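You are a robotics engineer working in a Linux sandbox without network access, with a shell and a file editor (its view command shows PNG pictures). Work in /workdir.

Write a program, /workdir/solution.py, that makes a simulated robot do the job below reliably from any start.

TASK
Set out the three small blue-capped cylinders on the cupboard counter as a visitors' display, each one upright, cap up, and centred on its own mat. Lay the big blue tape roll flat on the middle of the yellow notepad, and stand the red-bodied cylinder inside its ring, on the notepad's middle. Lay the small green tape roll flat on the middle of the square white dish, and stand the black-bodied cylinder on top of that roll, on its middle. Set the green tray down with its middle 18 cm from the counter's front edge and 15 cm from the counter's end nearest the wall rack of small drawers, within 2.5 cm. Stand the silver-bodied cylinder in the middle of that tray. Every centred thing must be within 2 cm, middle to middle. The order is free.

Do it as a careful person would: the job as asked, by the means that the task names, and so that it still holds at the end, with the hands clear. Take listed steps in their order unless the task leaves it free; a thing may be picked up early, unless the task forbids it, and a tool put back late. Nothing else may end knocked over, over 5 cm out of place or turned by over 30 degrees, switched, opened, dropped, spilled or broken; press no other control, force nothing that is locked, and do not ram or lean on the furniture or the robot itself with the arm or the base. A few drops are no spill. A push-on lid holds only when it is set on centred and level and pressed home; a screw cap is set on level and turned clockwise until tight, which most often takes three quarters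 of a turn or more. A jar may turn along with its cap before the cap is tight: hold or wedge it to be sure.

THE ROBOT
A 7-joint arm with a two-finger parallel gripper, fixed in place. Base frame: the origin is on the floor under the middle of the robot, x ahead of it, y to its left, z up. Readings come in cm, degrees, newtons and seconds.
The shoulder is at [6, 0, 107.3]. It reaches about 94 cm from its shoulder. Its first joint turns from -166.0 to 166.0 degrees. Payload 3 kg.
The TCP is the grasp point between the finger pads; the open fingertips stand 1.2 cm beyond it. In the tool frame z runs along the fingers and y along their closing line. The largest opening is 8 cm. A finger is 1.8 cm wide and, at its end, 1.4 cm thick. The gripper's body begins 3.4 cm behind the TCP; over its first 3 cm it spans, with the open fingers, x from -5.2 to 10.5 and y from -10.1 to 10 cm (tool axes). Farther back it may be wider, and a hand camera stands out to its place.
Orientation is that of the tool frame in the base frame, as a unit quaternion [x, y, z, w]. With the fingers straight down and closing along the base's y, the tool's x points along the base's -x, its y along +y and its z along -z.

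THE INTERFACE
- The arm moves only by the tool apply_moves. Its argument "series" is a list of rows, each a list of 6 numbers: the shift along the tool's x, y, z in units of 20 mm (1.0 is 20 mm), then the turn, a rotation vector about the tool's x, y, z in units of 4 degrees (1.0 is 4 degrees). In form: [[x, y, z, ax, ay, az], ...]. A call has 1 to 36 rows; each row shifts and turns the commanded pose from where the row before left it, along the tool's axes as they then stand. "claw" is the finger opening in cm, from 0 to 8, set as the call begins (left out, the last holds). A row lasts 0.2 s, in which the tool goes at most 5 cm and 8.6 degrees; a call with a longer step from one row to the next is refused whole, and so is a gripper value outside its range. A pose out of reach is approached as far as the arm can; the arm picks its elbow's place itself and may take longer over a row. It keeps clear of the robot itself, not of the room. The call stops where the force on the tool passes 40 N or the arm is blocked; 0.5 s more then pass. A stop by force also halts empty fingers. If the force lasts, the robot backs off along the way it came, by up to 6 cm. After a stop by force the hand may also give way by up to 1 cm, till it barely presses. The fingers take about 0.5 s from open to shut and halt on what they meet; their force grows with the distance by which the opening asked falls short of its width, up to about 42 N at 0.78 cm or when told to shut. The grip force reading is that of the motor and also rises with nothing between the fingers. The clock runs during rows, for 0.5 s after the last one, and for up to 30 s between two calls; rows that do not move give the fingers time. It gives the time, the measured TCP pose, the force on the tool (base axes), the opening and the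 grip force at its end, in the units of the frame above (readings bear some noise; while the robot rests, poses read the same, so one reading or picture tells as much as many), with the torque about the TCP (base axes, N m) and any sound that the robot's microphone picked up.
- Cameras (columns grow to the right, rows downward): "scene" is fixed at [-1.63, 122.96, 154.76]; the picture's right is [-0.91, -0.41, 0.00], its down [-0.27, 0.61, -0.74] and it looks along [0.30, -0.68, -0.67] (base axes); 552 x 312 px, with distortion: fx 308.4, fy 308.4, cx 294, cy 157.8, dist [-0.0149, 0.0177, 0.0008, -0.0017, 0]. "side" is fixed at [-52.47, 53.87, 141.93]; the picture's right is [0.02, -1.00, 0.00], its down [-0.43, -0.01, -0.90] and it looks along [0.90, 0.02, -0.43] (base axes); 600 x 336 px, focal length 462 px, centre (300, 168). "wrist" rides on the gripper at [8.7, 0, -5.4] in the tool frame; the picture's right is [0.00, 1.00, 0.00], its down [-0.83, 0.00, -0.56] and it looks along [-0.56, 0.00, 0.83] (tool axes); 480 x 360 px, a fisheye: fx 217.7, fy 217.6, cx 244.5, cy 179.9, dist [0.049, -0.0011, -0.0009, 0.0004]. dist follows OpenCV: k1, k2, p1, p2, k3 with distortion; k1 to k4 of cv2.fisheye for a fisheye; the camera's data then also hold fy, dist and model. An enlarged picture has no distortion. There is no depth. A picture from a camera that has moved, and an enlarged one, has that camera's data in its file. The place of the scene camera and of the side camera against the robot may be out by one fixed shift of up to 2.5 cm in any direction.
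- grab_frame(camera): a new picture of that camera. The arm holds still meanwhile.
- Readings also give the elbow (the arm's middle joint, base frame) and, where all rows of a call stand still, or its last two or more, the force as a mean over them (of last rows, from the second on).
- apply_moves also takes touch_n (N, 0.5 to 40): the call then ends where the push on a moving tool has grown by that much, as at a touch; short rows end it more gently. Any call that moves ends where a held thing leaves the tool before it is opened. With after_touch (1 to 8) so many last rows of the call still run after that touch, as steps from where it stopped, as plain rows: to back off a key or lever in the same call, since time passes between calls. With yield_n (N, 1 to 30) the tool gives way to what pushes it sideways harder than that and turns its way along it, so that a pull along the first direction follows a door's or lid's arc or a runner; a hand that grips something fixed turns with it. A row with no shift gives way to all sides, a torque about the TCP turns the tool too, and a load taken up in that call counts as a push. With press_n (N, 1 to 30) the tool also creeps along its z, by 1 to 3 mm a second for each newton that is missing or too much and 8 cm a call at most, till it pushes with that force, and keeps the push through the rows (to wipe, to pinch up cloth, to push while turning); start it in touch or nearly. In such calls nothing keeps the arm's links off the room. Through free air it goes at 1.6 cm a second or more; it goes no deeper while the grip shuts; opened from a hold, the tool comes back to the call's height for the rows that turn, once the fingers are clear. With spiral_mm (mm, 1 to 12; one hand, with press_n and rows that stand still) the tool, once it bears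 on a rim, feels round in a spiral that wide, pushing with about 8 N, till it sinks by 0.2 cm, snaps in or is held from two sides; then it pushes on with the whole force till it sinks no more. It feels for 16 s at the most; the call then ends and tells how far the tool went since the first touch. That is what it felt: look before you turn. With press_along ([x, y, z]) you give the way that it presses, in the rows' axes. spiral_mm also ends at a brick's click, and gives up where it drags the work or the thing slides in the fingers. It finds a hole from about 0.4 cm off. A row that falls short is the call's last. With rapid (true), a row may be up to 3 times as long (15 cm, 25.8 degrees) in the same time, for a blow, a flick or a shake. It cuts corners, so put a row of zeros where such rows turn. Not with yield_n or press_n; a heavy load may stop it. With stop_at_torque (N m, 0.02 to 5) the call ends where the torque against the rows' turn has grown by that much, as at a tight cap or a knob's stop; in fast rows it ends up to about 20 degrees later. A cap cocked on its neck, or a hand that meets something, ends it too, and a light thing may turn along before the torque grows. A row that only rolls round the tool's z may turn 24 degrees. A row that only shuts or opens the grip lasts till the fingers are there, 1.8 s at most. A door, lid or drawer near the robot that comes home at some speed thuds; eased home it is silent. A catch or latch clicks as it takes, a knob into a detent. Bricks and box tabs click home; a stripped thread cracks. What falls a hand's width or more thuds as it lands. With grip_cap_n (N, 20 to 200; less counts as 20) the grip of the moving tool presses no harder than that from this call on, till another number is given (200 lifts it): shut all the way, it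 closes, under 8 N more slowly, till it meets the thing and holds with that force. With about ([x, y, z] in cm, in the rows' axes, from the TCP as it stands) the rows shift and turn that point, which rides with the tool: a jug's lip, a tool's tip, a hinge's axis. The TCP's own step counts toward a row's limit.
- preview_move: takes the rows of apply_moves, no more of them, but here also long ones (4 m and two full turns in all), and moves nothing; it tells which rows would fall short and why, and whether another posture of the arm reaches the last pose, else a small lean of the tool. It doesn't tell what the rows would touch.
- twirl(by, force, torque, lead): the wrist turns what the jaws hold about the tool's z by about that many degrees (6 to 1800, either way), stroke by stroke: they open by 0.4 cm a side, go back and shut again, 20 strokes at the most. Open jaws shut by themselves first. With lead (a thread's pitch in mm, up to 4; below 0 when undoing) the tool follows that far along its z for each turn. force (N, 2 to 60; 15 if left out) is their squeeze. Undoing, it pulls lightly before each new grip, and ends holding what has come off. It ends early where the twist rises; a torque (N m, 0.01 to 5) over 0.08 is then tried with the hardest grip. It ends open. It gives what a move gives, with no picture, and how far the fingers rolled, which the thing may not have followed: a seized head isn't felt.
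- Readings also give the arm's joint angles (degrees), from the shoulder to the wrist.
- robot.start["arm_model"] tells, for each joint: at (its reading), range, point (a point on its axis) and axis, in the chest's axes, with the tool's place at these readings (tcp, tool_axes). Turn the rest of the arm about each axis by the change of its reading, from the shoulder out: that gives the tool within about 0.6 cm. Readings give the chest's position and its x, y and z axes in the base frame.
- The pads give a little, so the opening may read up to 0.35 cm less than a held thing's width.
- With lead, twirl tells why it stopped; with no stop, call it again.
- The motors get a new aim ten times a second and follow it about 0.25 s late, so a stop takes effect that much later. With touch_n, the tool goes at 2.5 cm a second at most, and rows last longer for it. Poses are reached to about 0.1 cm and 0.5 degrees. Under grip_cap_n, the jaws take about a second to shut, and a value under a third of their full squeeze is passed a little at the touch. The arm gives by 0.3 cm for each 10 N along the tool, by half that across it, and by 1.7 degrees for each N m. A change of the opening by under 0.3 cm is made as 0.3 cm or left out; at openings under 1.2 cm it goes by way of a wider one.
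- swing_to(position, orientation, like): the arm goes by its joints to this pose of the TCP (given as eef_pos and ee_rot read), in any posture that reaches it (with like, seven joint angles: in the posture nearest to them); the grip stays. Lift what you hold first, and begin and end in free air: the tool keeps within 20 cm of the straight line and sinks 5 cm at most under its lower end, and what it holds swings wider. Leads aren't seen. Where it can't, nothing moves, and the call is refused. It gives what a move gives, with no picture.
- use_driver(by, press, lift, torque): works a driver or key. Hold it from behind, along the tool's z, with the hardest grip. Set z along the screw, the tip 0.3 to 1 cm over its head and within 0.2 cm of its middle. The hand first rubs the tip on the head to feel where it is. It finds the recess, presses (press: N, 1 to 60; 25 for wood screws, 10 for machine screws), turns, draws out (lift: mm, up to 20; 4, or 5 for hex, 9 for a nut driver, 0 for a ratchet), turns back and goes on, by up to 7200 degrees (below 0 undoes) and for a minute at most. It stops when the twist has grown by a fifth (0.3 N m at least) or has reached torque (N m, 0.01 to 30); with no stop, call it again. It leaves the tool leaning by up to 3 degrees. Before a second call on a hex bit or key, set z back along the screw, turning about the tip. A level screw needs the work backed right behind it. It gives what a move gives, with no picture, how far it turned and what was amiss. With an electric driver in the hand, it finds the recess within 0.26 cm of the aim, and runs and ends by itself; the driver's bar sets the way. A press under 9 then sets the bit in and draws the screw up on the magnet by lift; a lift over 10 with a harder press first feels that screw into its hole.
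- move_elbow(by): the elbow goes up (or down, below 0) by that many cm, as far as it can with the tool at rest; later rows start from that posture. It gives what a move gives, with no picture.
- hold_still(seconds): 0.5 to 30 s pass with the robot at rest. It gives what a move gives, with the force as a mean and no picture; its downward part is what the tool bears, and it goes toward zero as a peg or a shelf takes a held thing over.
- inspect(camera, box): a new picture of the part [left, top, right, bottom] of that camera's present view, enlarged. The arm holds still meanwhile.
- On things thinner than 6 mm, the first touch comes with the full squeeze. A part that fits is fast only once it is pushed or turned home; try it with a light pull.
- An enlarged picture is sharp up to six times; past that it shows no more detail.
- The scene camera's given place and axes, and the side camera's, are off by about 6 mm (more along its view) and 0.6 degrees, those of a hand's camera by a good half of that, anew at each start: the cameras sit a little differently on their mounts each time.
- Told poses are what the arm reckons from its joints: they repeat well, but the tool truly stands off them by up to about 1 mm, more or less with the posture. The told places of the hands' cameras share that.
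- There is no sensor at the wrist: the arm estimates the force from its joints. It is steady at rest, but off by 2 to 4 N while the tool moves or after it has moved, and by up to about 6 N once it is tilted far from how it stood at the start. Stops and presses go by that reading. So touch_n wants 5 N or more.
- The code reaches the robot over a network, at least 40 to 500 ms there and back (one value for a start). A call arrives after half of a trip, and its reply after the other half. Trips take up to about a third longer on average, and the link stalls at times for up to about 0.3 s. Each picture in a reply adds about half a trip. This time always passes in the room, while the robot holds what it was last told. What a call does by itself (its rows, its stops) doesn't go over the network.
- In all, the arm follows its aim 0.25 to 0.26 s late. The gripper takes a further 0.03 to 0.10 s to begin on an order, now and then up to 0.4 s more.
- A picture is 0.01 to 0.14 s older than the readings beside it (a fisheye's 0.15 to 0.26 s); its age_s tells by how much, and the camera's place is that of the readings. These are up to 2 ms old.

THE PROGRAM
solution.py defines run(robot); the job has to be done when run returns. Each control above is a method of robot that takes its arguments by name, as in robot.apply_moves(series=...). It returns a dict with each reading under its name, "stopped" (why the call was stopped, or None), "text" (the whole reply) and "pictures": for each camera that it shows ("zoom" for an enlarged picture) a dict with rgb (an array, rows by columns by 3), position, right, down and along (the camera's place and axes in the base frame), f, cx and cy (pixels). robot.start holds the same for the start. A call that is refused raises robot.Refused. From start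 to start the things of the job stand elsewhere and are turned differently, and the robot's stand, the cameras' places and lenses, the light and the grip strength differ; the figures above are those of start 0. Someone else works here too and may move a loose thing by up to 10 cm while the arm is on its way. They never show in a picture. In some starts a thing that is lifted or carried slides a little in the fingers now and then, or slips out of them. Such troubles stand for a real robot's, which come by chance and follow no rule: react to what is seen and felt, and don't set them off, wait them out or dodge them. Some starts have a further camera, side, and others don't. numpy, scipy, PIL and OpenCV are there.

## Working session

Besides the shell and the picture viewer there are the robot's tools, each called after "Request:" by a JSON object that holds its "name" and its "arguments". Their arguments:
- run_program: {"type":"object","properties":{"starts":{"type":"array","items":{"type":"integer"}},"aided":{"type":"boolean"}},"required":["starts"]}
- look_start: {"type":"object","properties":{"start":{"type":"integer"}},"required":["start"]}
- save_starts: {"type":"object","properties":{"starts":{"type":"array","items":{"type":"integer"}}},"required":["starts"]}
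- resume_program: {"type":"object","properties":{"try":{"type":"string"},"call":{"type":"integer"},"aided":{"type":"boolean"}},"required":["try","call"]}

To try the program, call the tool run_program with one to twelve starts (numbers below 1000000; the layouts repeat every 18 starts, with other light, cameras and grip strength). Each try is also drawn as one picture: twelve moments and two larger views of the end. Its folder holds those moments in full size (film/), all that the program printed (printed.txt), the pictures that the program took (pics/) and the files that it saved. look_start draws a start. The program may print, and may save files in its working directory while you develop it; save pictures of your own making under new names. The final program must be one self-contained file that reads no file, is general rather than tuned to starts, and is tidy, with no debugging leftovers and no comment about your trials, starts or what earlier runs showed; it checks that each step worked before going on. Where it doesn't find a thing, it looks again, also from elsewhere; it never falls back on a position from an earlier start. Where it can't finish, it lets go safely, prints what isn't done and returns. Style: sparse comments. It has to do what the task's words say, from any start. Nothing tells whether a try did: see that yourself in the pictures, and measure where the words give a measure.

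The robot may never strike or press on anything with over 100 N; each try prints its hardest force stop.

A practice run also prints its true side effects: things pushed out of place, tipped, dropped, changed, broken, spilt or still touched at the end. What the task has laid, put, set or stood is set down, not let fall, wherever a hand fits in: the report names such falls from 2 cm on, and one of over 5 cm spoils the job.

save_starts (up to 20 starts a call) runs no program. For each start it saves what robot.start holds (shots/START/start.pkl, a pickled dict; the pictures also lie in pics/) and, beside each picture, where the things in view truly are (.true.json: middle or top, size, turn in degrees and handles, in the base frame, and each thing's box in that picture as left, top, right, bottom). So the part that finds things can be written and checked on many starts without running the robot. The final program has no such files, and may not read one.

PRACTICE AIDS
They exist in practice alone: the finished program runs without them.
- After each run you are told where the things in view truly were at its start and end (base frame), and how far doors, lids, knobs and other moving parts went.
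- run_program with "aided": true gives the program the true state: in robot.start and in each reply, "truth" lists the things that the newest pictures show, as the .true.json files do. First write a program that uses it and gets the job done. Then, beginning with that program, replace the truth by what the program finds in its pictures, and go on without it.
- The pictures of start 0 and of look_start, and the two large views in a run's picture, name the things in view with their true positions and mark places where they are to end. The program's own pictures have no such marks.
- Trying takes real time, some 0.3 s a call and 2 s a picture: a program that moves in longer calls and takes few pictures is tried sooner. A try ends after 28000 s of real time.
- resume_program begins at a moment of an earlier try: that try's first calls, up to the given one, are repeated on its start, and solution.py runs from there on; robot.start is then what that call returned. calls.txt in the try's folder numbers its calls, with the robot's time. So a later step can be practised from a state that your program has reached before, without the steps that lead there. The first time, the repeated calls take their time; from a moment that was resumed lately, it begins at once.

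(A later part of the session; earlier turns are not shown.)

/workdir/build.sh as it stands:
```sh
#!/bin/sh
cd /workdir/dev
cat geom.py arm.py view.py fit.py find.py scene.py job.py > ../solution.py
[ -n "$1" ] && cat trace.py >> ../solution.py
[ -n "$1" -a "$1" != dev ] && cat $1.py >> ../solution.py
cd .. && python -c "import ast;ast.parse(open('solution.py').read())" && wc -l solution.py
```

Request:
{"name": "run_program", "arguments": {"starts": [20001,20114,20227,20340,20453,20566,20679,20792,20905,21018,21131,21244]}}

```text
start 20001: the program ran to its end; ended at 414 s after 237 calls; force stops 0; side effects: none; picture: runs/034_start20001/film.png
truly, at the start (base frame, cm): masking tape middle [49.6, 35.7, 90.7], turned -88.0 degrees; notepad middle [77.6, 13.2, 89.9], turned -87.0 degrees; finished large-bore cylinder middle [53.0, 11.0, 90.7], turned 180.0 degrees; insulating tape middle [58.4, -5.5, 90.4], turned -87.0 degrees; weighing dish top [37.0, 29.9, 89.8], turned -101.0 degrees; finished small-bore cylinder middle [53.0, 22.0, 90.7], turned -180.0 degrees; finished goods tray middle [71.2, -16.0, 90.2], turned -90.0 degrees; cupboard counter top [55.0, 15.0, 89.5], turned -180.0 degrees; finished large-bore cylinder middle [42.0, 12.0, 90.7], turned -180.0 degrees; finished goods tray top [71.2, -16.0, 89.8], turned -90.0 degrees; batch card middle [45.0, 0.0, 89.7], its own corners [[41.2, 6.3, 89.5], [41.2, -6.3, 89.5], [48.8, -6.3, 89.5], [48.8, 6.3, 89.5]], 100% lying open; cylinder cap middle [53.0, 11.0, 92.0], turned 180.0 degrees; cylinder cap middle [42.0, 12.0, 92.0], turned 180.0 degrees; cylinder cap middle [53.0, 22.0, 92.0], turned 180.0 degrees; pistons drawer middle [87.2, -1.3, 114.1], slid to 0.0 (shut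 0.0, open 10.5); bolts drawer middle [87.2, -10.7, 114.1], slid to 0.0 (shut 0.0, open 10.5)
truly, at the end (base frame, cm): masking tape middle [77.7, 14.2, 91.5], turned -117.0 degrees; notepad middle [77.6, 13.2, 89.9], turned -87.0 degrees; finished large-bore cylinder middle [77.8, 13.2, 91.5], turned -17.0 degrees; insulating tape middle [37.0, 29.9, 90.7], turned -103.0 degrees; weighing dish top [37.1, 30.0, 89.8], turned -101.0 degrees; finished small-bore cylinder middle [37.0, 29.8, 92.9], turned 169.0 degrees; finished goods tray middle [51.5, -16.6, 90.2], turned -90.0 degrees; cupboard counter top [55.0, 15.0, 89.5], turned -180.0 degrees; finished large-bore cylinder middle [51.4, -16.8, 91.0], turned -178.0 degrees; finished goods tray top [51.5, -16.6, 89.8], turned -90.0 degrees; cylinder cap middle [51.4, -16.8, 92.3], turned -178.0 degrees; large piston middle [51.4, -16.8, 91.3], turned 122.0 degrees; batch card middle [45.0, 0.0, 89.7], its own corners [[41.2, 6.3, 89.5], [41.2, -6.3, 89.5], [48.8, -6.3, 89.5], [48.8, 6.3, 89.5]], 100% lying open; bolts drawer middle [87.2, -10.7, 114.1], slid to 0.0 (shut 0.0, open 10.5); pistons drawer middle [87.2, -1.3, 114.1], slid to 0.0 (shut 0.0, open 10.5); rework drawer middle [87.2, -20.1, 114.1], slid to 0.0 (shut 0.0, open 10.5)
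truly, parts that move: pistons drawer slides from 0 (shut) to 105 (open) mm: 0 at the start, 0 to 0 on the way, 0 at the end; bolts drawer slides from 0 (shut) to 105 (open) mm: 0 at the start, 0 to 0 on the way, 0 at the end; rework drawer slides from 0 (shut) to 105 (open) mm: 0 at the start, 0 to 0 on the way, 0 at the end; springs drawer slides from 0 (shut) to 105 (open) mm: 0 at the start, 0 to 0 on the way, 0 at the end
Trying again: the green tray slipped out of the fingers.
Trying again: the green tray slipped out of the fingers.
Trying again: the silver cylinder slipped out of the fingers.
The display is set out.

start 20114: the program ran to its end; ended at 316 s after 194 calls; force stops 0; side effects: none; picture: runs/034_start20114/film.png
truly, at the start (base frame, cm): masking tape middle [7.8, 63.8, 90.7], turned -42.0 degrees; notepad middle [46.9, 71.3, 89.9], turned 141.0 degrees; finished large-bore cylinder middle [29.7, 52.3, 90.7], turned -135.0 degrees; insulating tape middle [47.8, 40.0, 90.4], turned 153.0 degrees; weighing dish top [13.0, 50.3, 89.8], turned 16.0 degrees; finished small-bore cylinder middle [21.9, 60.1, 90.7], turned -135.0 degrees; finished goods tray middle [59.2, 46.9, 90.2], turned -45.0 degrees; cupboard counter top [28.3, 56.6, 89.5], turned -135.0 degrees; finished large-bore cylinder middle [21.2, 45.3, 90.7], turned -135.0 degrees; finished goods tray top [59.2, 46.9, 89.8], turned -45.0 degrees; cylinder cap middle [29.7, 52.3, 92.0], turned -135.0 degrees; cylinder cap middle [21.2, 45.3, 92.0], turned -135.0 degrees; large piston middle [21.2, 45.3, 91.0], turned 165.0 degrees; cylinder cap middle [21.9, 60.1, 92.0], turned -135.0 degrees; small piston middle [21.9, 60.1, 91.0], turned -165.0 degrees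; batch card middle [31.8, 38.9, 89.7], its own corners [[24.7, 40.7, 89.5], [33.6, 31.7, 89.5], [39.0, 37.1, 89.5], [30.0, 46.1, 89.5]], 100% lying open
truly, at the end (base frame, cm): masking tape middle [46.1, 72.0, 91.5], turned -69.0 degrees; notepad middle [46.9, 71.3, 89.9], turned 141.0 degrees; finished large-bore cylinder middle [47.0, 71.4, 91.5], turned 39.0 degrees; insulating tape middle [13.0, 50.4, 90.7], turned 146.0 degrees; weighing dish top [13.0, 50.5, 89.8], turned 16.0 degrees; finished small-bore cylinder middle [13.0, 50.4, 92.9], turned -143.0 degrees; finished goods tray middle [48.1, 31.7, 90.2], turned -45.0 degrees; cupboard counter top [28.3, 56.6, 89.5], turned -135.0 degrees; finished large-bore cylinder middle [48.1, 31.6, 91.0], turned -139.0 degrees; finished goods tray top [48.1, 31.7, 89.8], turned -45.0 degrees; cylinder cap middle [48.1, 31.6, 92.3], turned -139.0 degrees; large piston middle [48.1, 31.6, 91.3], turned 161.0 degrees; batch card middle [31.8, 38.9, 89.7], its own corners [[24.7, 40.7, 89.5], [33.6, 31.7, 89.5], [39.0, 37.1, 89.5], [30.0, 46.1, 89.5]], 100% lying open; cylinder cap middle [13.0, 50.4, 94.2], turned -143.0 degrees; weighing dish middle [13.0, 50.5, 90.0], turned 16.0 degrees
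truly, parts that move: bolts drawer slides from 0 (shut) to 105 (open) mm: 0 at the start, 0 to 0 on the way, 0 at the end; rework drawer slides from 0 (shut) to 105 (open) mm: 0 at the start, 0 to 0 on the way, 0 at the end; pistons drawer slides from 0 (shut) to 105 (open) mm: 0 at the start, 0 to 0 on the way, 0 at the end; springs drawer slides from 0 (shut) to 105 (open) mm: 0 at the start, 0 to 0 on the way, 0 at the end
The display is set out.

start 20227: the program ran to its end; ended at 411 s after 219 calls; force stops 0; side effects: none; picture: runs/034_start20227/film.png
truly, at the start (base frame, cm): masking tape middle [5.7, 55.8, 90.7], turned -155.0 degrees; notepad middle [49.5, 63.6, 89.9], turned -45.0 degrees; finished large-bore cylinder middle [29.7, 45.3, 90.7], turned -135.0 degrees; insulating tape middle [38.7, 40.6, 90.4], turned 39.0 degrees; weighing dish top [16.5, 44.3, 89.8], turned 51.0 degrees; finished small-bore cylinder middle [21.9, 53.0, 90.7], turned -135.0 degrees; finished goods tray middle [62.4, 40.0, 90.2], turned -45.0 degrees; cupboard counter top [28.3, 49.5, 89.5], turned -135.0 degrees; finished large-bore cylinder middle [21.2, 38.2, 90.7], turned -135.0 degrees; finished goods tray top [62.4, 40.0, 89.8], turned -45.0 degrees; weighing dish middle [16.5, 44.3, 90.0], turned 51.0 degrees; cylinder cap middle [21.9, 53.0, 92.0], turned -135.0 degrees; cylinder cap middle [21.2, 38.2, 92.0], turned -135.0 degrees; sponge middle [-1.4, 69.3, 91.1]; cylinder cap middle [29.7, 45.3, 92.0], turned -135.0 degrees; batch card middle [31.8, 31.8, 89.7], its own corners [[24.6, 33.6, 89.5], [33.6, 24.7, 89.5], [39.0, 30.0, 89.5], [30.0, 39.0, 89.5]], 100% lying open
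truly, at the end (base frame, cm): masking tape middle [48.6, 64.3, 91.5], turned -9.0 degrees; notepad middle [49.5, 63.6, 89.9], turned -45.0 degrees; finished large-bore cylinder middle [49.4, 63.7, 91.5], turned 38.0 degrees; insulating tape middle [16.6, 44.3, 90.7], turned 47.0 degrees; weighing dish top [16.6, 44.4, 89.8], turned 51.0 degrees; finished small-bore cylinder middle [16.5, 44.4, 92.9], turned -132.0 degrees; finished goods tray middle [48.2, 24.7, 90.2], turned -44.0 degrees; cupboard counter top [28.3, 49.5, 89.5], turned -135.0 degrees; finished large-bore cylinder middle [48.3, 24.4, 91.0], turned -128.0 degrees; finished goods tray top [48.2, 24.7, 89.8], turned -44.0 degrees; cylinder cap middle [48.3, 24.4, 92.3], turned -128.0 degrees; large piston middle [48.3, 24.4, 91.3], turned 172.0 degrees; batch card middle [31.8, 31.8, 89.7], its own corners [[24.6, 33.6, 89.5], [33.6, 24.7, 89.5], [39.0, 30.0, 89.5], [30.0, 39.0, 89.5]], 100% lying open; cylinder cap middle [16.5, 44.4, 94.2], turned -132.0 degrees; weighing dish middle [16.6, 44.4, 90.0], turned 51.0 degrees; bolts drawer middle [69.2, 54.1, 114.1], slid to 0.0 (shut 0.0, open 10.5)
truly, parts that move: bolts drawer slides from 0 (shut) to 105 (open) mm: 0 at the start, 0 to 0 on the way, 0 at the end; pistons drawer slides from 0 (shut) to 105 (open) mm: 0 at the start, 0 to 0 on the way, 0 at the end; rework drawer slides from 0 (shut) to 105 (open) mm: 0 at the start, 0 to 0 on the way, 0 at the end; springs drawer slides from 0 (shut) to 105 (open) mm: 0 at the start, 0 to 0 on the way, 0 at the end
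The display is set out.

start 20340: the program ran to its end; ended at 351 s after 200 calls; force stops 0; side effects: none; picture: runs/034_start20340/film.png
truly, at the start (base frame, cm): masking tape middle [11.3, 62.2, 90.7], turned -135.0 degrees; notepad middle [53.0, 67.2, 89.9], turned -45.0 degrees; finished large-bore cylinder middle [33.2, 48.8, 90.7], turned -135.0 degrees; insulating tape middle [48.0, 27.4, 90.4], turned 141.0 degrees; weighing dish top [15.8, 47.6, 89.8], turned 108.0 degrees; finished small-bore cylinder middle [25.5, 56.6, 90.7], turned -135.0 degrees; finished goods tray middle [66.6, 44.5, 90.2], turned -45.0 degrees; cupboard counter top [31.8, 53.0, 89.5], turned -135.0 degrees; finished large-bore cylinder middle [24.7, 41.7, 90.7], turned -135.0 degrees; finished goods tray top [66.6, 44.5, 89.8], turned -45.0 degrees; batch card middle [35.4, 35.4, 89.7], its own corners [[28.2, 37.2, 89.5], [37.2, 28.2, 89.5], [42.5, 33.6, 89.5], [33.6, 42.5, 89.5]], 100% lying open; cylinder cap middle [24.7, 41.7, 92.0], turned -135.0 degrees; large piston middle [24.7, 41.7, 91.0], turned 165.0 degrees; cylinder cap middle [33.2, 48.8, 92.0], turned -135.0 degrees; large piston middle [33.2, 48.8, 91.0], turned -135.0 degrees
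truly, at the end (base frame, cm): masking tape middle [52.0, 67.6, 91.5], turned -166.0 degrees; notepad middle [53.0, 67.2, 89.9], turned -45.0 degrees; finished large-bore cylinder middle [52.9, 67.0, 91.5], turned 38.0 degrees; insulating tape middle [15.8, 47.6, 90.7], turned 141.0 degrees; weighing dish top [15.8, 47.5, 89.8], turned 108.0 degrees; finished small-bore cylinder middle [15.9, 47.5, 92.9], turned -142.0 degrees; finished goods tray middle [51.7, 28.1, 90.2], turned -45.0 degrees; cupboard counter top [31.8, 53.0, 89.5], turned -135.0 degrees; finished large-bore cylinder middle [51.8, 27.9, 91.0], turned -139.0 degrees; finished goods tray top [51.7, 28.1, 89.8], turned -45.0 degrees; cylinder cap middle [51.8, 27.9, 92.3], turned -139.0 degrees; large piston middle [51.8, 27.8, 91.3], turned 161.0 degrees; batch card middle [35.4, 35.4, 89.7], its own corners [[28.2, 37.2, 89.5], [37.2, 28.2, 89.5], [42.5, 33.6, 89.5], [33.6, 42.5, 89.5]], 100% lying open; cylinder cap middle [15.9, 47.5, 94.2], turned -142.0 degrees; weighing dish middle [15.8, 47.5, 90.0], turned 108.0 degrees
truly, parts that move: bolts drawer slides from 0 (shut) to 105 (open) mm: 0 at the start, 0 to 0 on the way, 0 at the end; rework drawer slides from 0 (shut) to 105 (open) mm: 0 at the start, 0 to 0 on the way, 0 at the end; pistons drawer slides from 0 (shut) to 105 (open) mm: 0 at the start, 0 to 0 on the way, 0 at the end; springs drawer slides from 0 (shut) to 105 (open) mm: 0 at the start, 0 to 0 on the way, 0 at the end
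The display is set out.

start 20453: the program ran to its end; ended at 330 s after 197 calls; force stops 0; side effects: none; picture: runs/034_start20453/film.png
truly, at the start (base frame, cm): masking tape middle [7.8, 65.8, 90.7], turned -135.0 degrees; notepad middle [49.5, 70.7, 89.9], turned -45.0 degrees; finished large-bore cylinder middle [29.7, 52.3, 90.7], turned -135.0 degrees; insulating tape middle [52.7, 33.9, 90.4], turned -7.0 degrees; weighing dish top [15.3, 53.8, 89.8], turned -178.0 degrees; finished small-bore cylinder middle [21.9, 60.1, 90.7], turned -135.0 degrees; finished goods tray middle [60.8, 48.1, 90.2], turned -45.0 degrees; cupboard counter top [28.3, 56.6, 89.5], turned -135.0 degrees; finished large-bore cylinder middle [21.2, 45.3, 90.7], turned -135.0 degrees; finished goods tray top [60.8, 48.1, 89.8], turned -45.0 degrees; cylinder cap middle [21.2, 45.3, 92.0], turned -135.0 degrees; weighing dish middle [15.3, 53.8, 90.0], turned -178.0 degrees; batch card middle [31.8, 38.9, 89.7], its own corners [[24.6, 40.7, 89.5], [33.6, 31.7, 89.5], [39.0, 37.1, 89.5], [30.0, 46.1, 89.5]], 100% lying open; cylinder cap middle [29.7, 52.3, 92.0], turned -135.0 degrees; cylinder cap middle [21.9, 60.1, 92.0], turned -135.0 degrees
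truly, at the end (base frame, cm): masking tape middle [48.6, 71.2, 91.5], turned -165.0 degrees; notepad middle [49.5, 70.7, 89.9], turned -45.0 degrees; finished large-bore cylinder middle [49.5, 70.6, 91.5], turned 22.0 degrees; insulating tape middle [15.3, 53.9, 90.7], turned -8.0 degrees; weighing dish top [15.3, 53.9, 89.8], turned -178.0 degrees; finished small-bore cylinder middle [15.4, 53.8, 92.9], turned -145.0 degrees; finished goods tray middle [48.1, 31.6, 90.2], turned -45.0 degrees; cupboard counter top [28.3, 56.6, 89.5], turned -135.0 degrees; finished large-bore cylinder middle [48.3, 31.3, 91.0], turned -139.0 degrees; finished goods tray top [48.1, 31.6, 89.8], turned -45.0 degrees; cylinder cap middle [48.3, 31.3, 92.3], turned -139.0 degrees; large piston middle [48.3, 31.3, 91.3], turned 161.0 degrees; batch card middle [31.8, 38.9, 89.7], its own corners [[24.6, 40.7, 89.5], [33.6, 31.7, 89.5], [39.0, 37.1, 89.5], [30.0, 46.1, 89.5]], 100% lying open; cylinder cap middle [15.4, 53.8, 94.2], turned -144.0 degrees; weighing dish middle [15.3, 53.9, 90.0], turned -178.0 degrees
truly, parts that move: bolts drawer slides from 0 (shut) to 105 (open) mm: 0 at the start, 0 to 0 on the way, 0 at the end; rework drawer slides from 0 (shut) to 105 (open) mm: 0 at the start, 0 to 0 on the way, 0 at the end; pistons drawer slides from 0 (shut) to 105 (open) mm: 0 at the start, 0 to 0 on the way, 0 at the end; springs drawer slides from 0 (shut) to 105 (open) mm: 0 at the start, 0 to 0 on the way, 0 at the end
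The display is set out.

start 20566: the program ran to its end; ended at 310 s after 193 calls; force stops 0; side effects: none; picture: runs/034_start20566/film.png
truly, at the start (base frame, cm): masking tape middle [7.8, 65.8, 90.7], turned -135.0 degrees; notepad middle [49.5, 70.7, 89.9], turned -45.0 degrees; finished large-bore cylinder middle [29.7, 52.3, 90.7], turned -135.0 degrees; insulating tape middle [37.7, 47.3, 90.4], turned 53.0 degrees; weighing dish top [12.3, 49.6, 89.8], turned -169.0 degrees; finished small-bore cylinder middle [21.9, 60.1, 90.7], turned -135.0 degrees; finished goods tray middle [63.0, 49.4, 90.2], turned -45.0 degrees; cupboard counter top [28.3, 56.6, 89.5], turned -135.0 degrees; finished large-bore cylinder middle [21.2, 45.3, 90.7], turned -135.0 degrees; finished goods tray top [63.0, 49.4, 89.8], turned -45.0 degrees; batch card middle [31.8, 38.9, 89.7], its own corners [[24.6, 40.7, 89.5], [33.6, 31.7, 89.5], [39.0, 37.1, 89.5], [30.0, 46.1, 89.5]], 100% lying open; cylinder cap middle [21.2, 45.3, 92.0], turned -135.0 degrees; large piston middle [21.2, 45.3, 91.0], turned 165.0 degrees; cylinder cap middle [29.7, 52.3, 92.0], turned -135.0 degrees; weighing dish middle [12.3, 49.6, 90.0], turned -169.0 degrees; cylinder cap middle [21.9, 60.1, 92.0], turned -135.0 degrees
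truly, at the end (base frame, cm): masking tape middle [48.5, 71.3, 91.5], turned -162.0 degrees; notepad middle [49.5, 70.7, 89.9], turned -45.0 degrees; finished large-bore cylinder middle [49.4, 70.6, 91.5], turned 23.0 degrees; insulating tape middle [12.2, 49.8, 90.7], turned 50.0 degrees; weighing dish top [12.3, 49.7, 89.8], turned -169.0 degrees; finished small-bore cylinder middle [12.2, 49.8, 92.9], turned -143.0 degrees; finished goods tray middle [48.2, 31.6, 90.2], turned -45.0 degrees; cupboard counter top [28.3, 56.6, 89.5], turned -135.0 degrees; finished large-bore cylinder middle [48.3, 31.5, 91.0], turned -139.0 degrees; finished goods tray top [48.2, 31.6, 89.8], turned -45.0 degrees; cylinder cap middle [48.3, 31.5, 92.3], turned -139.0 degrees; large piston middle [48.3, 31.5, 91.3], turned 161.0 degrees; batch card middle [31.8, 38.9, 89.7], its own corners [[24.6, 40.7, 89.5], [33.6, 31.7, 89.5], [39.0, 37.1, 89.5], [30.0, 46.1, 89.5]], 100% lying open; cylinder cap middle [12.2, 49.8, 94.2], turned -143.0 degrees; weighing dish middle [12.3, 49.7, 90.0], turned -169.0 degrees
truly, parts that move: bolts drawer slides from 0 (shut) to 105 (open) mm: 0 at the start, 0 to 0 on the way, 0 at the end; rework drawer slides from 0 (shut) to 105 (open) mm: 0 at the start, 0 to 0 on the way, 0 at the end; pistons drawer slides from 0 (shut) to 105 (open) mm: 0 at the start, 0 to 0 on the way, 0 at the end; springs drawer slides from 0 (shut) to 105 (open) mm: 0 at the start, 0 to 0 on the way, 0 at the end
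The display is set out.

start 20679: the program ran to its end; ended at 481 s after 259 calls; force stops 0; side effects: none; picture: runs/034_start20679/film.png
truly, at the start (base frame, cm): masking tape middle [0.7, 65.8, 90.7], turned -135.0 degrees; notepad middle [42.4, 70.7, 89.9], turned -45.0 degrees; finished large-bore cylinder middle [22.6, 52.3, 90.7], turned -135.0 degrees; insulating tape middle [40.9, 32.0, 90.4], turned 102.0 degrees; weighing dish top [8.9, 54.0, 89.8], turned 150.0 degrees; finished small-bore cylinder middle [14.8, 60.1, 90.7], turned -135.0 degrees; finished goods tray middle [54.9, 49.9, 90.2], turned -45.0 degrees; cupboard counter top [21.2, 56.6, 89.5], turned -135.0 degrees; finished large-bore cylinder middle [14.1, 45.3, 90.7], turned -135.0 degrees; finished goods tray top [54.9, 49.9, 89.8], turned -45.0 degrees; batch card middle [24.7, 38.9, 89.7], its own corners [[17.6, 40.7, 89.5], [26.5, 31.7, 89.5], [31.9, 37.1, 89.5], [22.9, 46.1, 89.5]], 100% lying open; cylinder cap middle [22.6, 52.3, 92.0], turned -135.0 degrees; cylinder cap middle [14.1, 45.3, 92.0], turned -135.0 degrees; large piston middle [22.6, 52.3, 91.0], turned -135.0 degrees; large piston middle [14.1, 45.3, 91.0], turned 165.0 degrees; rework drawer middle [68.8, 54.5, 114.1], slid to 0.0 (shut 0.0, open 10.5)
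truly, at the end (base frame, cm): masking tape middle [41.7, 71.3, 91.5], turned -137.0 degrees; notepad middle [42.4, 70.7, 89.9], turned -45.0 degrees; finished large-bore cylinder middle [42.5, 70.8, 91.5], turned -64.0 degrees; insulating tape middle [8.8, 54.0, 90.7], turned 102.0 degrees; weighing dish top [8.9, 54.1, 89.8], turned 150.0 degrees; finished small-bore cylinder middle [8.8, 54.0, 92.9], turned -130.0 degrees; finished goods tray middle [41.1, 31.7, 90.2], turned -45.0 degrees; cupboard counter top [21.2, 56.6, 89.5], turned -135.0 degrees; finished large-bore cylinder middle [41.3, 31.4, 91.0], turned -139.0 degrees; finished goods tray top [41.1, 31.7, 89.8], turned -45.0 degrees; cylinder cap middle [41.3, 31.4, 92.3], turned -139.0 degrees; large piston middle [41.3, 31.5, 91.3], turned 161.0 degrees; batch card middle [24.7, 38.9, 89.7], its own corners [[17.6, 40.7, 89.5], [26.5, 31.7, 89.5], [31.9, 37.1, 89.5], [22.9, 46.1, 89.5]], 100% lying open; cylinder cap middle [8.8, 54.0, 94.2], turned -130.0 degrees; rework drawer middle [68.8, 54.5, 114.1], slid to 0.0 (shut 0.0, open 10.5); bolts drawer middle [62.1, 61.1, 114.1], slid to 0.0 (shut 0.0, open 10.5)
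truly, parts that move: rework drawer slides from 0 (shut) to 105 (open) mm: 0 at the start, 0 to 0 on the way, 0 at the end; bolts drawer slides from 0 (shut) to 105 (open) mm: 0 at the start, 0 to 0 on the way, 0 at the end; pistons drawer slides from 0 (shut) to 105 (open) mm: 0 at the start, 0 to 0 on the way, 0 at the end; springs drawer slides from 0 (shut) to 105 (open) mm: 0 at the start, 0 to 0 on the way, 0 at the end
Trying again: the red cylinder slipped out of the fingers.
Trying again: the red cylinder slipped out of the fingers.
Trying again: the blue tape roll slipped out of the fingers.
Trying again: the blue tape roll slipped out of the fingers.
The display is set out.

start 20792: the program ran to its end; ended at 329 s after 210 calls; force stops 0; side effects: none; picture: runs/034_start20792/film.png
truly, at the start (base frame, cm): masking tape middle [0.7, 58.7, 90.7], turned -135.0 degrees; notepad middle [39.2, 64.0, 89.9], turned -40.0 degrees; finished large-bore cylinder middle [22.6, 45.3, 90.7], turned -135.0 degrees; insulating tape middle [32.4, 39.9, 90.4], turned -132.0 degrees; weighing dish top [3.4, 43.7, 89.8], turned 126.0 degrees; finished small-bore cylinder middle [14.8, 53.0, 90.7], turned -135.0 degrees; finished goods tray middle [53.6, 43.1, 90.2], turned -45.0 degrees; cupboard counter top [21.2, 49.5, 89.5], turned -135.0 degrees; finished large-bore cylinder middle [14.1, 38.2, 90.7], turned -135.0 degrees; finished goods tray top [53.6, 43.1, 89.8], turned -45.0 degrees; batch card middle [24.7, 31.8, 89.7], its own corners [[17.6, 33.6, 89.5], [26.5, 24.7, 89.5], [31.9, 30.0, 89.5], [22.9, 39.0, 89.5]], 100% lying open; cylinder cap middle [14.1, 38.2, 92.0], turned -135.0 degrees; large piston middle [14.1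, 38.2, 91.0], turned 165.0 degrees; cylinder cap middle [22.6, 45.3, 92.0], turned -135.0 degrees; large piston middle [22.6, 45.3, 91.0], turned -135.0 degrees
truly, at the end (base frame, cm): masking tape middle [38.4, 64.7, 91.5], turned -153.0 degrees; notepad middle [39.2, 64.0, 89.9], turned -40.0 degrees; finished large-bore cylinder middle [39.3, 64.2, 91.5], turned 38.0 degrees; insulating tape middle [3.4, 43.7, 90.7], turned -124.0 degrees; weighing dish top [3.4, 43.8, 89.8], turned 126.0 degrees; finished small-bore cylinder middle [3.4, 43.6, 92.9], turned -137.0 degrees; finished goods tray middle [41.2, 24.7, 90.2], turned -45.0 degrees; cupboard counter top [21.2, 49.5, 89.5], turned -135.0 degrees; finished large-bore cylinder middle [41.5, 24.5, 91.0], turned -133.0 degrees; finished goods tray top [41.2, 24.7, 89.8], turned -45.0 degrees; cylinder cap middle [41.5, 24.5, 92.3], turned -133.0 degrees; large piston middle [41.5, 24.5, 91.3], turned 166.0 degrees; batch card middle [24.7, 31.8, 89.7], its own corners [[17.6, 33.6, 89.5], [26.5, 24.7, 89.5], [31.9, 30.0, 89.5], [22.9, 39.0, 89.5]], 100% lying open; bolts drawer middle [62.1, 54.1, 114.1], slid to 0.0 (shut 0.0, open 10.5); rework drawer middle [68.8, 47.4, 114.1], slid to 0.0 (shut 0.0, open 10.5); pistons drawer middle [55.5, 60.7, 114.1], slid to 0.0 (shut 0.0, open 10.5)
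truly, parts that move: bolts drawer slides from 0 (shut) to 105 (open) mm: 0 at the start, 0 to 0 on the way, 0 at the end; rework drawer slides from 0 (shut) to 105 (open) mm: 0 at the start, 0 to 0 on the way, 0 at the end; pistons drawer slides from 0 (shut) to 105 (open) mm: 0 at the start, 0 to 0 on the way, 0 at the end; springs drawer slides from 0 (shut) to 105 (open) mm: 0 at the start, 0 to 0 on the way, 0 at the end
The display is set out.

start 20905: the program ran to its end; ended at 311 s after 200 calls; force stops 0; side effects: none; picture: runs/034_start20905/film.png
truly, at the start (base frame, cm): masking tape middle [1.3, 59.5, 90.7], turned 130.0 degrees; notepad middle [45.9, 67.2, 89.9], turned -45.0 degrees; finished large-bore cylinder middle [26.2, 48.8, 90.7], turned -135.0 degrees; insulating tape middle [42.3, 37.9, 90.4], turned -116.0 degrees; weighing dish top [10.6, 46.7, 89.8], turned 113.0 degrees; finished small-bore cylinder middle [18.4, 56.6, 90.7], turned -135.0 degrees; finished goods tray middle [57.1, 42.0, 90.2], turned -45.0 degrees; cupboard counter top [24.7, 53.0, 89.5], turned -135.0 degrees; finished large-bore cylinder middle [17.7, 41.7, 90.7], turned -135.0 degrees; finished goods tray top [57.1, 42.0, 89.8], turned -45.0 degrees; weighing dish middle [10.6, 46.7, 90.0], turned 113.0 degrees; cylinder cap middle [17.7, 41.7, 92.0], turned -135.0 degrees; cylinder cap middle [18.4, 56.6, 92.0], turned -135.0 degrees; sponge middle [-5.0, 72.8, 91.1]; cylinder cap middle [26.2, 48.8, 92.0], turned -135.0 degrees; batch card middle [28.3, 35.4, 89.7], its own corners [[21.1, 37.2, 89.5], [30.1, 28.2, 89.5], [35.4, 33.6, 89.5], [26.5, 42.5, 89.5]], 100% lying open
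truly, at the end (base frame, cm): masking tape middle [45.0, 67.7, 91.5], turned 94.0 degrees; notepad middle [45.9, 67.2, 89.9], turned -45.0 degrees; finished large-bore cylinder middle [45.9, 67.2, 91.5], turned 37.0 degrees; insulating tape middle [10.5, 46.8, 90.7], turned -123.0 degrees; weighing dish top [10.6, 46.8, 89.8], turned 113.0 degrees; finished small-bore cylinder middle [10.6, 46.7, 92.9], turned -143.0 degrees; finished goods tray middle [44.7, 28.2, 90.2], turned -45.0 degrees; cupboard counter top [24.7, 53.0, 89.5], turned -135.0 degrees; finished large-bore cylinder middle [44.8, 28.1, 91.0], turned -128.0 degrees; finished goods tray top [44.7, 28.2, 89.8], turned -45.0 degrees; cylinder cap middle [44.8, 28.1, 92.3], turned -128.0 degrees; large piston middle [44.8, 28.1, 91.3], turned 171.0 degrees; batch card middle [28.3, 35.4, 89.7], its own corners [[21.1, 37.2, 89.5], [30.1, 28.2, 89.5], [35.4, 33.6, 89.5], [26.5, 42.5, 89.5]], 100% lying open; cylinder cap middle [10.6, 46.7, 94.2], turned -143.0 degrees; weighing dish middle [10.6, 46.8, 90.0], turned 113.0 degrees; bolts drawer middle [65.6, 57.6, 114.1], slid to 0.0 (shut 0.0, open 10.5)
truly, parts that move: rework drawer slides from 0 (shut) to 105 (open) mm: 0 at the start, 0 to 0 on the way, 0 at the end; bolts drawer slides from 0 (shut) to 105 (open) mm: 0 at the start, 0 to 0 on the way, 0 at the end; pistons drawer slides from 0 (shut) to 105 (open) mm: 0 at the start, 0 to 0 on the way, 0 at the end; springs drawer slides from 0 (shut) to 105 (open) mm: 0 at the start, 0 to 0 on the way, 0 at the end
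The display is set out.

start 21018: the program ran to its end; ended at 431 s after 211 calls; force stops 0; side effects: none; picture: runs/034_start21018/film.png
truly, at the start (base frame, cm): masking tape middle [4.2, 55.2, 90.7], turned -135.0 degrees; notepad middle [42.3, 58.9, 89.9], turned 128.0 degrees; finished large-bore cylinder middle [26.2, 41.7, 90.7], turned -135.0 degrees; insulating tape middle [37.6, 17.8, 90.4], turned -73.0 degrees; weighing dish top [6.3, 40.8, 89.8], turned -145.0 degrees; finished small-bore cylinder middle [18.4, 49.5, 90.7], turned -135.0 degrees; finished goods tray middle [58.8, 39.4, 90.2], turned -45.0 degrees; cupboard counter top [24.7, 46.0, 89.5], turned -135.0 degrees; finished large-bore cylinder middle [17.7, 34.7, 90.7], turned -135.0 degrees; finished goods tray top [58.8, 39.4, 89.8], turned -45.0 degrees; cylinder cap middle [18.4, 49.5, 92.0], turned -135.0 degrees; cylinder cap middle [26.2, 41.7, 92.0], turned -135.0 degrees; small piston middle [18.4, 49.5, 91.0], turned -165.0 degrees; cylinder cap middle [17.7, 34.7, 92.0], turned -135.0 degrees; springs drawer middle [52.4, 63.8, 114.1], slid to 0.0 (shut 0.0, open 10.5); weighing dish middle [6.3, 40.8, 90.0], turned -145.0 degrees
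truly, at the end (base frame, cm): masking tape middle [41.9, 60.0, 91.5], turned -168.0 degrees; notepad middle [42.3, 58.9, 89.9], turned 128.0 degrees; finished large-bore cylinder middle [42.6, 59.2, 91.5], turned 23.0 degrees; insulating tape middle [6.2, 40.8, 90.7], turned -74.0 degrees; weighing dish top [6.3, 40.9, 89.8], turned -145.0 degrees; finished small-bore cylinder middle [6.3, 40.7, 92.9], turned -136.0 degrees; finished goods tray middle [44.8, 21.4, 90.2], turned -44.0 degrees; cupboard counter top [24.7, 46.0, 89.5], turned -135.0 degrees; finished large-bore cylinder middle [45.0, 21.3, 91.0], turned -129.0 degrees; finished goods tray top [44.8, 21.4, 89.8], turned -44.0 degrees; cylinder cap middle [45.0, 21.3, 92.3], turned -129.0 degrees; large piston middle [45.0, 21.3, 91.3], turned 171.0 degrees; batch card middle [28.3, 28.3, 89.7], its own corners [[21.1, 30.1, 89.5], [30.1, 21.1, 89.5], [35.5, 26.5, 89.5], [26.5, 35.5, 89.5]], 100% lying open; bolts drawer middle [65.6, 50.5, 114.1], slid to 0.0 (shut 0.0, open 10.5); rework drawer middle [72.3, 43.9, 114.1], slid to 0.0 (shut 0.0, open 10.5); pistons drawer middle [59.0, 57.2, 114.1], slid to 0.0 (shut 0.0, open 10.5)
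truly, parts that move: springs drawer slides from 0 (shut) to 105 (open) mm: 0 at the start, 0 to 0 on the way, 0 at the end; bolts drawer slides from 0 (shut) to 105 (open) mm: 0 at the start, 0 to 0 on the way, 0 at the end; rework drawer slides from 0 (shut) to 105 (open) mm: 0 at the start, 0 to 0 on the way, 0 at the end; pistons drawer slides from 0 (shut) to 105 (open) mm: 0 at the start, 0 to 0 on the way, 0 at the end
Trying again: the silver cylinder slipped out of the fingers.
The display is set out.

start 21131: the program ran to its end; ended at 351 s after 209 calls; force stops 0; side effects: none; picture: runs/034_start21131/film.png
truly, at the start (base frame, cm): masking tape middle [7.8, 65.8, 90.7], turned -135.0 degrees; notepad middle [49.5, 70.7, 89.9], turned -45.0 degrees; finished large-bore cylinder middle [29.7, 52.3, 90.7], turned -135.0 degrees; insulating tape middle [40.4, 30.3, 90.4], turned 19.0 degrees; weighing dish top [12.4, 51.1, 89.8], turned 91.0 degrees; finished small-bore cylinder middle [21.9, 60.1, 90.7], turned -135.0 degrees; finished goods tray middle [59.0, 48.9, 90.2], turned -45.0 degrees; cupboard counter top [28.3, 56.6, 89.5], turned -135.0 degrees; finished large-bore cylinder middle [21.2, 45.3, 90.7], turned -135.0 degrees; finished goods tray top [59.0, 48.9, 89.8], turned -45.0 degrees; batch card middle [31.8, 38.9, 89.7], its own corners [[24.7, 40.7, 89.5], [33.6, 31.7, 89.5], [39.0, 37.1, 89.5], [30.0, 46.1, 89.5]], 100% lying open; cylinder cap middle [29.7, 52.3, 92.0], turned -135.0 degrees; cylinder cap middle [21.2, 45.3, 92.0], turned -135.0 degrees; large piston middle [29.7, 52.3, 91.0], turned -135.0 degrees; large piston middle [21.2, 45.3, 91.0], turned 165.0 degrees; bolts drawer middle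 [69.2, 61.1, 114.1], slid to 0.0 (shut 0.0, open 10.5)
truly, at the end (base frame, cm): masking tape middle [48.7, 71.2, 91.5], turned -165.0 degrees; notepad middle [49.5, 70.7, 89.9], turned -45.0 degrees; finished large-bore cylinder middle [49.5, 70.8, 91.5], turned 23.0 degrees; insulating tape middle [12.3, 51.2, 90.7], turned 23.0 degrees; weighing dish top [12.4, 51.2, 89.8], turned 91.0 degrees; finished small-bore cylinder middle [12.4, 51.1, 92.9], turned -142.0 degrees; finished goods tray middle [48.1, 31.7, 90.2], turned -45.0 degrees; cupboard counter top [28.3, 56.6, 89.5], turned -135.0 degrees; finished large-bore cylinder middle [48.3, 31.5, 91.0], turned -140.0 degrees; finished goods tray top [48.1, 31.7, 89.8], turned -45.0 degrees; cylinder cap middle [48.3, 31.5, 92.3], turned -140.0 degrees; large piston middle [48.3, 31.5, 91.3], turned 160.0 degrees; batch card middle [31.8, 38.9, 89.7], its own corners [[24.7, 40.7, 89.5], [33.6, 31.7, 89.5], [39.0, 37.1, 89.5], [30.0, 46.1, 89.5]], 100% lying open; cylinder cap middle [12.4, 51.1, 94.2], turned -142.0 degrees; weighing dish middle [12.4, 51.2, 90.0], turned 91.0 degrees
truly, parts that move: bolts drawer slides from 0 (shut) to 105 (open) mm: 0 at the start, 0 to 0 on the way, 0 at the end; rework drawer slides from 0 (shut) to 105 (open) mm: 0 at the start, 0 to 0 on the way, 0 at the end; pistons drawer slides from 0 (shut) to 105 (open) mm: 0 at the start, 0 to 0 on the way, 0 at the end; springs drawer slides from 0 (shut) to 105 (open) mm: 0 at the start, 0 to 0 on the way, 0 at the end
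Trying again: the green tray slipped out of the fingers.
The display is set out.

start 21244: the program ran to its end; ended at 445 s after 233 calls; force stops 0; side effects: none; picture: runs/034_start21244/film.png
truly, at the start (base frame, cm): masking tape middle [45.4, 41.1, 90.7], turned -10.0 degrees; notepad middle [78.6, 16.1, 89.9], turned -84.0 degrees; finished large-bore cylinder middle [53.0, 16.0, 90.7], turned 180.0 degrees; insulating tape middle [37.1, 4.1, 90.4], turned 5.0 degrees; weighing dish top [36.9, 25.4, 89.8], turned 100.0 degrees; finished small-bore cylinder middle [53.0, 27.0, 90.7], turned 180.0 degrees; finished goods tray middle [72.2, -9.8, 90.2], turned -90.0 degrees; cupboard counter top [55.0, 20.0, 89.5], turned 180.0 degrees; finished large-bore cylinder middle [42.0, 17.0, 90.7], turned 180.0 degrees; finished goods tray top [72.2, -9.8, 89.8], turned -90.0 degrees; rework drawer middle [87.2, -15.1, 114.1], slid to 0.0 (shut 0.0, open 10.5); batch card middle [45.0, 5.0, 89.7], its own corners [[41.2, 11.3, 89.5], [41.2, -1.4, 89.5], [48.8, -1.4, 89.5], [48.8, 11.3, 89.5]], 100% lying open; bolts drawer middle [87.2, -5.7, 114.1], slid to 0.0 (shut 0.0, open 10.5)
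truly, at the end (base frame, cm): masking tape middle [78.4, 17.1, 91.5], turned -55.0 degrees; notepad middle [78.6, 16.1, 89.9], turned -84.0 degrees; finished large-bore cylinder middle [78.5, 16.0, 91.5], turned -6.0 degrees; insulating tape middle [37.0, 25.4, 90.7], turned 8.0 degrees; weighing dish top [36.9, 25.4, 89.8], turned 100.0 degrees; finished small-bore cylinder middle [37.0, 25.4, 92.9], turned 175.0 degrees; finished goods tray middle [51.6, -11.7, 90.2], turned -90.0 degrees; cupboard counter top [55.0, 20.0, 89.5], turned 180.0 degrees; finished large-bore cylinder middle [51.5, -12.0, 91.0], turned -174.0 degrees; finished goods tray top [51.6, -11.7, 89.8], turned -90.0 degrees; cylinder cap middle [51.5, -12.0, 92.3], turned -174.0 degrees; large piston middle [51.5, -12.0, 91.3], turned 126.0 degrees; batch card middle [45.0, 5.0, 89.7], its own corners [[41.2, 11.3, 89.5], [41.2, -1.4, 89.5], [48.8, -1.4, 89.5], [48.8, 11.3, 89.5]], 100% lying open; cylinder cap middle [37.0, 25.4, 94.2], turned 175.0 degrees; weighing dish middle [36.9, 25.4, 90.0], turned 100.0 degrees; bolts drawer middle [87.2, -5.7, 114.1], slid to 0.0 (shut 0.0, open 10.5)
truly, parts that move: rework drawer slides from 0 (shut) to 105 (open) mm: 0 at the start, 0 to 0 on the way, 0 at the end; bolts drawer slides from 0 (shut) to 105 (open) mm: 0 at the start, 0 to 0 on the way, 0 at the end; pistons drawer slides from 0 (shut) to 105 (open) mm: 0 at the start, 0 to 0 on the way, 0 at the end; springs drawer slides from 0 (shut) to 105 (open) mm: 0 at the start, 0 to 0 on the way, 0 at the end
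Trying again: the blue tape roll slipped out of the fingers.
Trying again: the blue tape roll slipped out of the fingers.
The display is set out.
```

```bash
cd /workdir && python summ.py 'runs/034*'; grep -l BUG runs/034*/log.txt
```

```text
034_start20001 looks 57 t 411.3 | sw sw sw sw sw sw sw S z89.57 L91.7 D62.4 roll=0.02 @16<the green tray slipped out of the fingers.> @19<the green tray slipped out of the fingers.> tray=0.84 @28<the silver cylinder slipped out of the fingers.> silver=0.16 red=0.23 ring=1.03 black=0.26 I CPU 13.7
034_start20114 looks 46 t 313.1 | sw sw sw sw sw sw sw S z89.57 L91.8 D62.4 roll=0.12 tray=0.81 silver=0.08 red=0.12 ring=1.13 black=0.07 I CPU 10.8
034_start20227 looks 52 t 407.8 | sw sw sw sw sw sw sw sw S z89.55 L91.9 D62.4 @12 dish moved 1.8 @16 LOSE dish roll=0.05 tray=0.80 silver=0.21 red=0.09 ring=1.18 sw black=0.03 I CPU 13.6
034_start20340 looks 47 t 348.3 | sw sw sw sw sw sw sw S z89.55 L91.7 D62.4 roll=0.13 tray=0.84 silver=0.17 red=0.09 ring=1.18 sw black=0.23 I CPU 12.4
034_start20453 looks 46 t 327.3 | sw sw sw sw sw sw sw sw S z89.61 L91.7 D62.4 roll=0.11 tray=0.94 silver=0.26 red=0.11 ring=1.04 black=0.19 I CPU 11.1
034_start20566 looks 46 t 307.6 | sw sw sw sw sw sw sw S z89.55 L91.9 D62.4 roll=0.16 tray=0.86 silver=0.13 red=0.09 ring=1.21 black=0.08 I CPU 11.1
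034_start20679 looks 61 t 477.9 | sw sw sw sw sw sw S z89.53 L91.8 D62.4 roll=0.26 tray=0.75 silver=0.25 @28<the red cylinder slipped out of the fingers.> @31<the red cylinder slipped out of the fingers.> red=0.15 @40<the blue tape roll slipped out of the fingers.> sw @44<the blue tape roll slipped out of the fingers.> ring=0.90 black=0.13 I CPU 15.8
034_start20792 looks 51 t 326.1 | sw sw sw sw sw sw sw S z89.54 L91.9 D62.4 roll=0.11 tray=0.84 silver=0.18 red=0.36 ring=1.06 black=0.22 I CPU 12.8
034_start20905 looks 47 t 308.8 | sw sw sw sw sw sw sw sw S z89.51 L91.8 D62.4 roll=0.14 tray=0.83 silver=0.13 red=0.03 ring=1.06 black=0.29 I CPU 12.6
034_start21018 looks 50 t 428.2 | sw sw sw sw sw sw sw S z89.58 L91.7 D61.7 roll=0.08 tray=0.81 @21<the silver cylinder slipped out of the fingers.> silver=0.11 red=0.32 ring=1.16 black=0.22 I CPU 12.7
034_start21131 looks 50 t 348.5 | sw sw sw sw sw sw sw S z89.56 L92.0 D62.4 roll=0.15 @15<the green tray slipped out of the fingers.> tray=0.75 silver=0.24 red=0.23 ring=0.91 black=0.19 I CPU 13.1
034_start21244 looks 55 t 438.7 | sw sw sw sw sw sw sw S z89.56 L91.7 D62.4 roll=0.19 tray=0.88 silver=0.27 red=0.06 @34<the blue tape roll slipped out of the fingers.> @38<the blue tape roll slipped out of the fingers.> sw @41 LOSE ring ring=1.17 @48 load? black=0.21 I sw CPU 14.9
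```

View /workdir/runs/034_start20679/film.png

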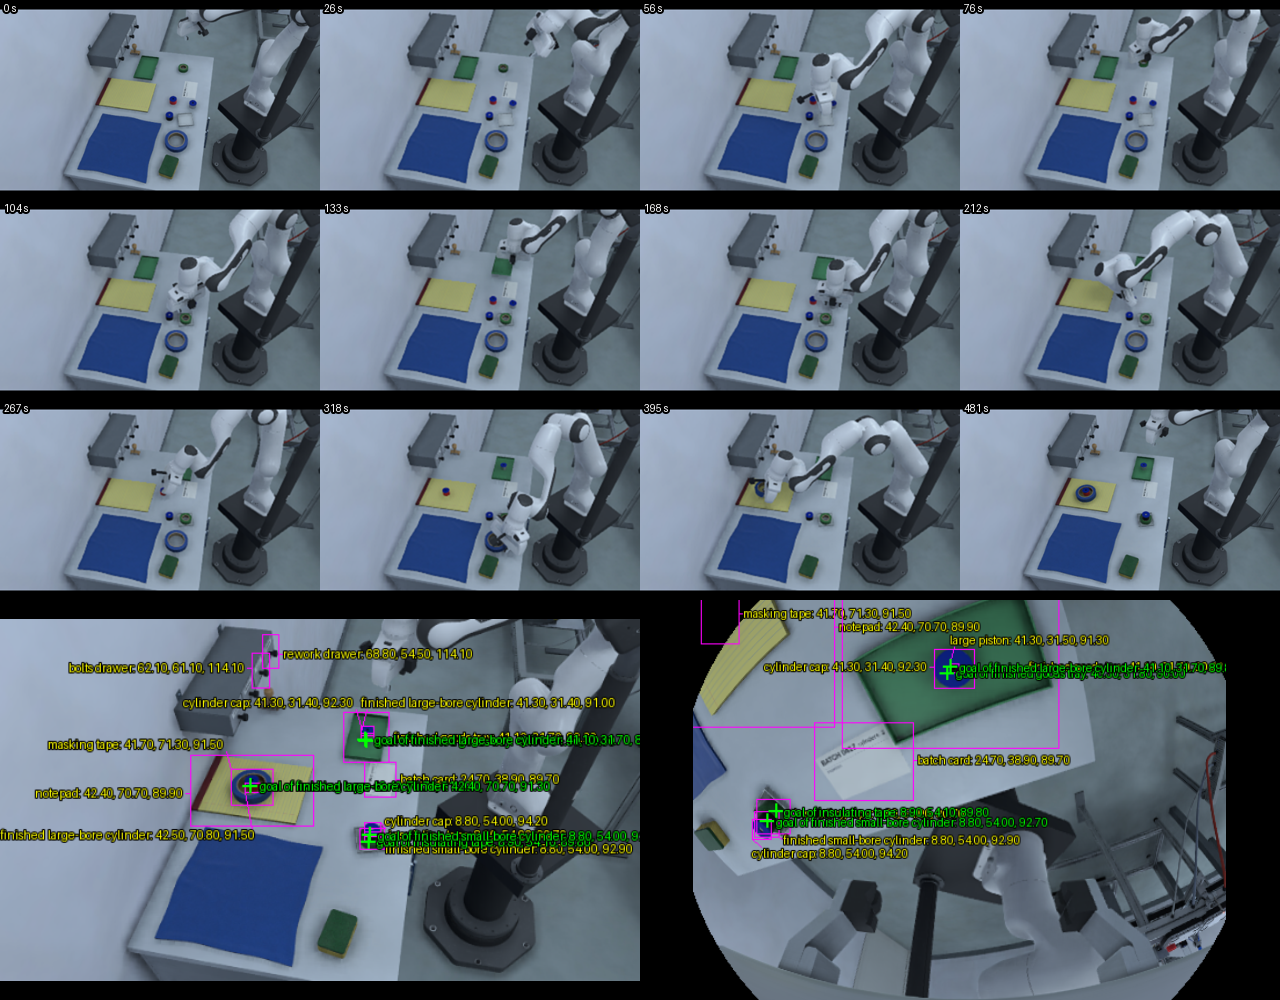

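```bash
cd /workdir && ./build.sh && python lint.py && grep -nE "open\(|pickle|imwrite|truth|trace|log\b" solution.py; md5sum solution.py
```

```text
1699 solution.py
attrs never read set()
long []
381:            "light": np.log((r + g + b) / 3 + 0.1)}
a93eaa41be4ec58359c1c89d63f2954c  solution.py
```

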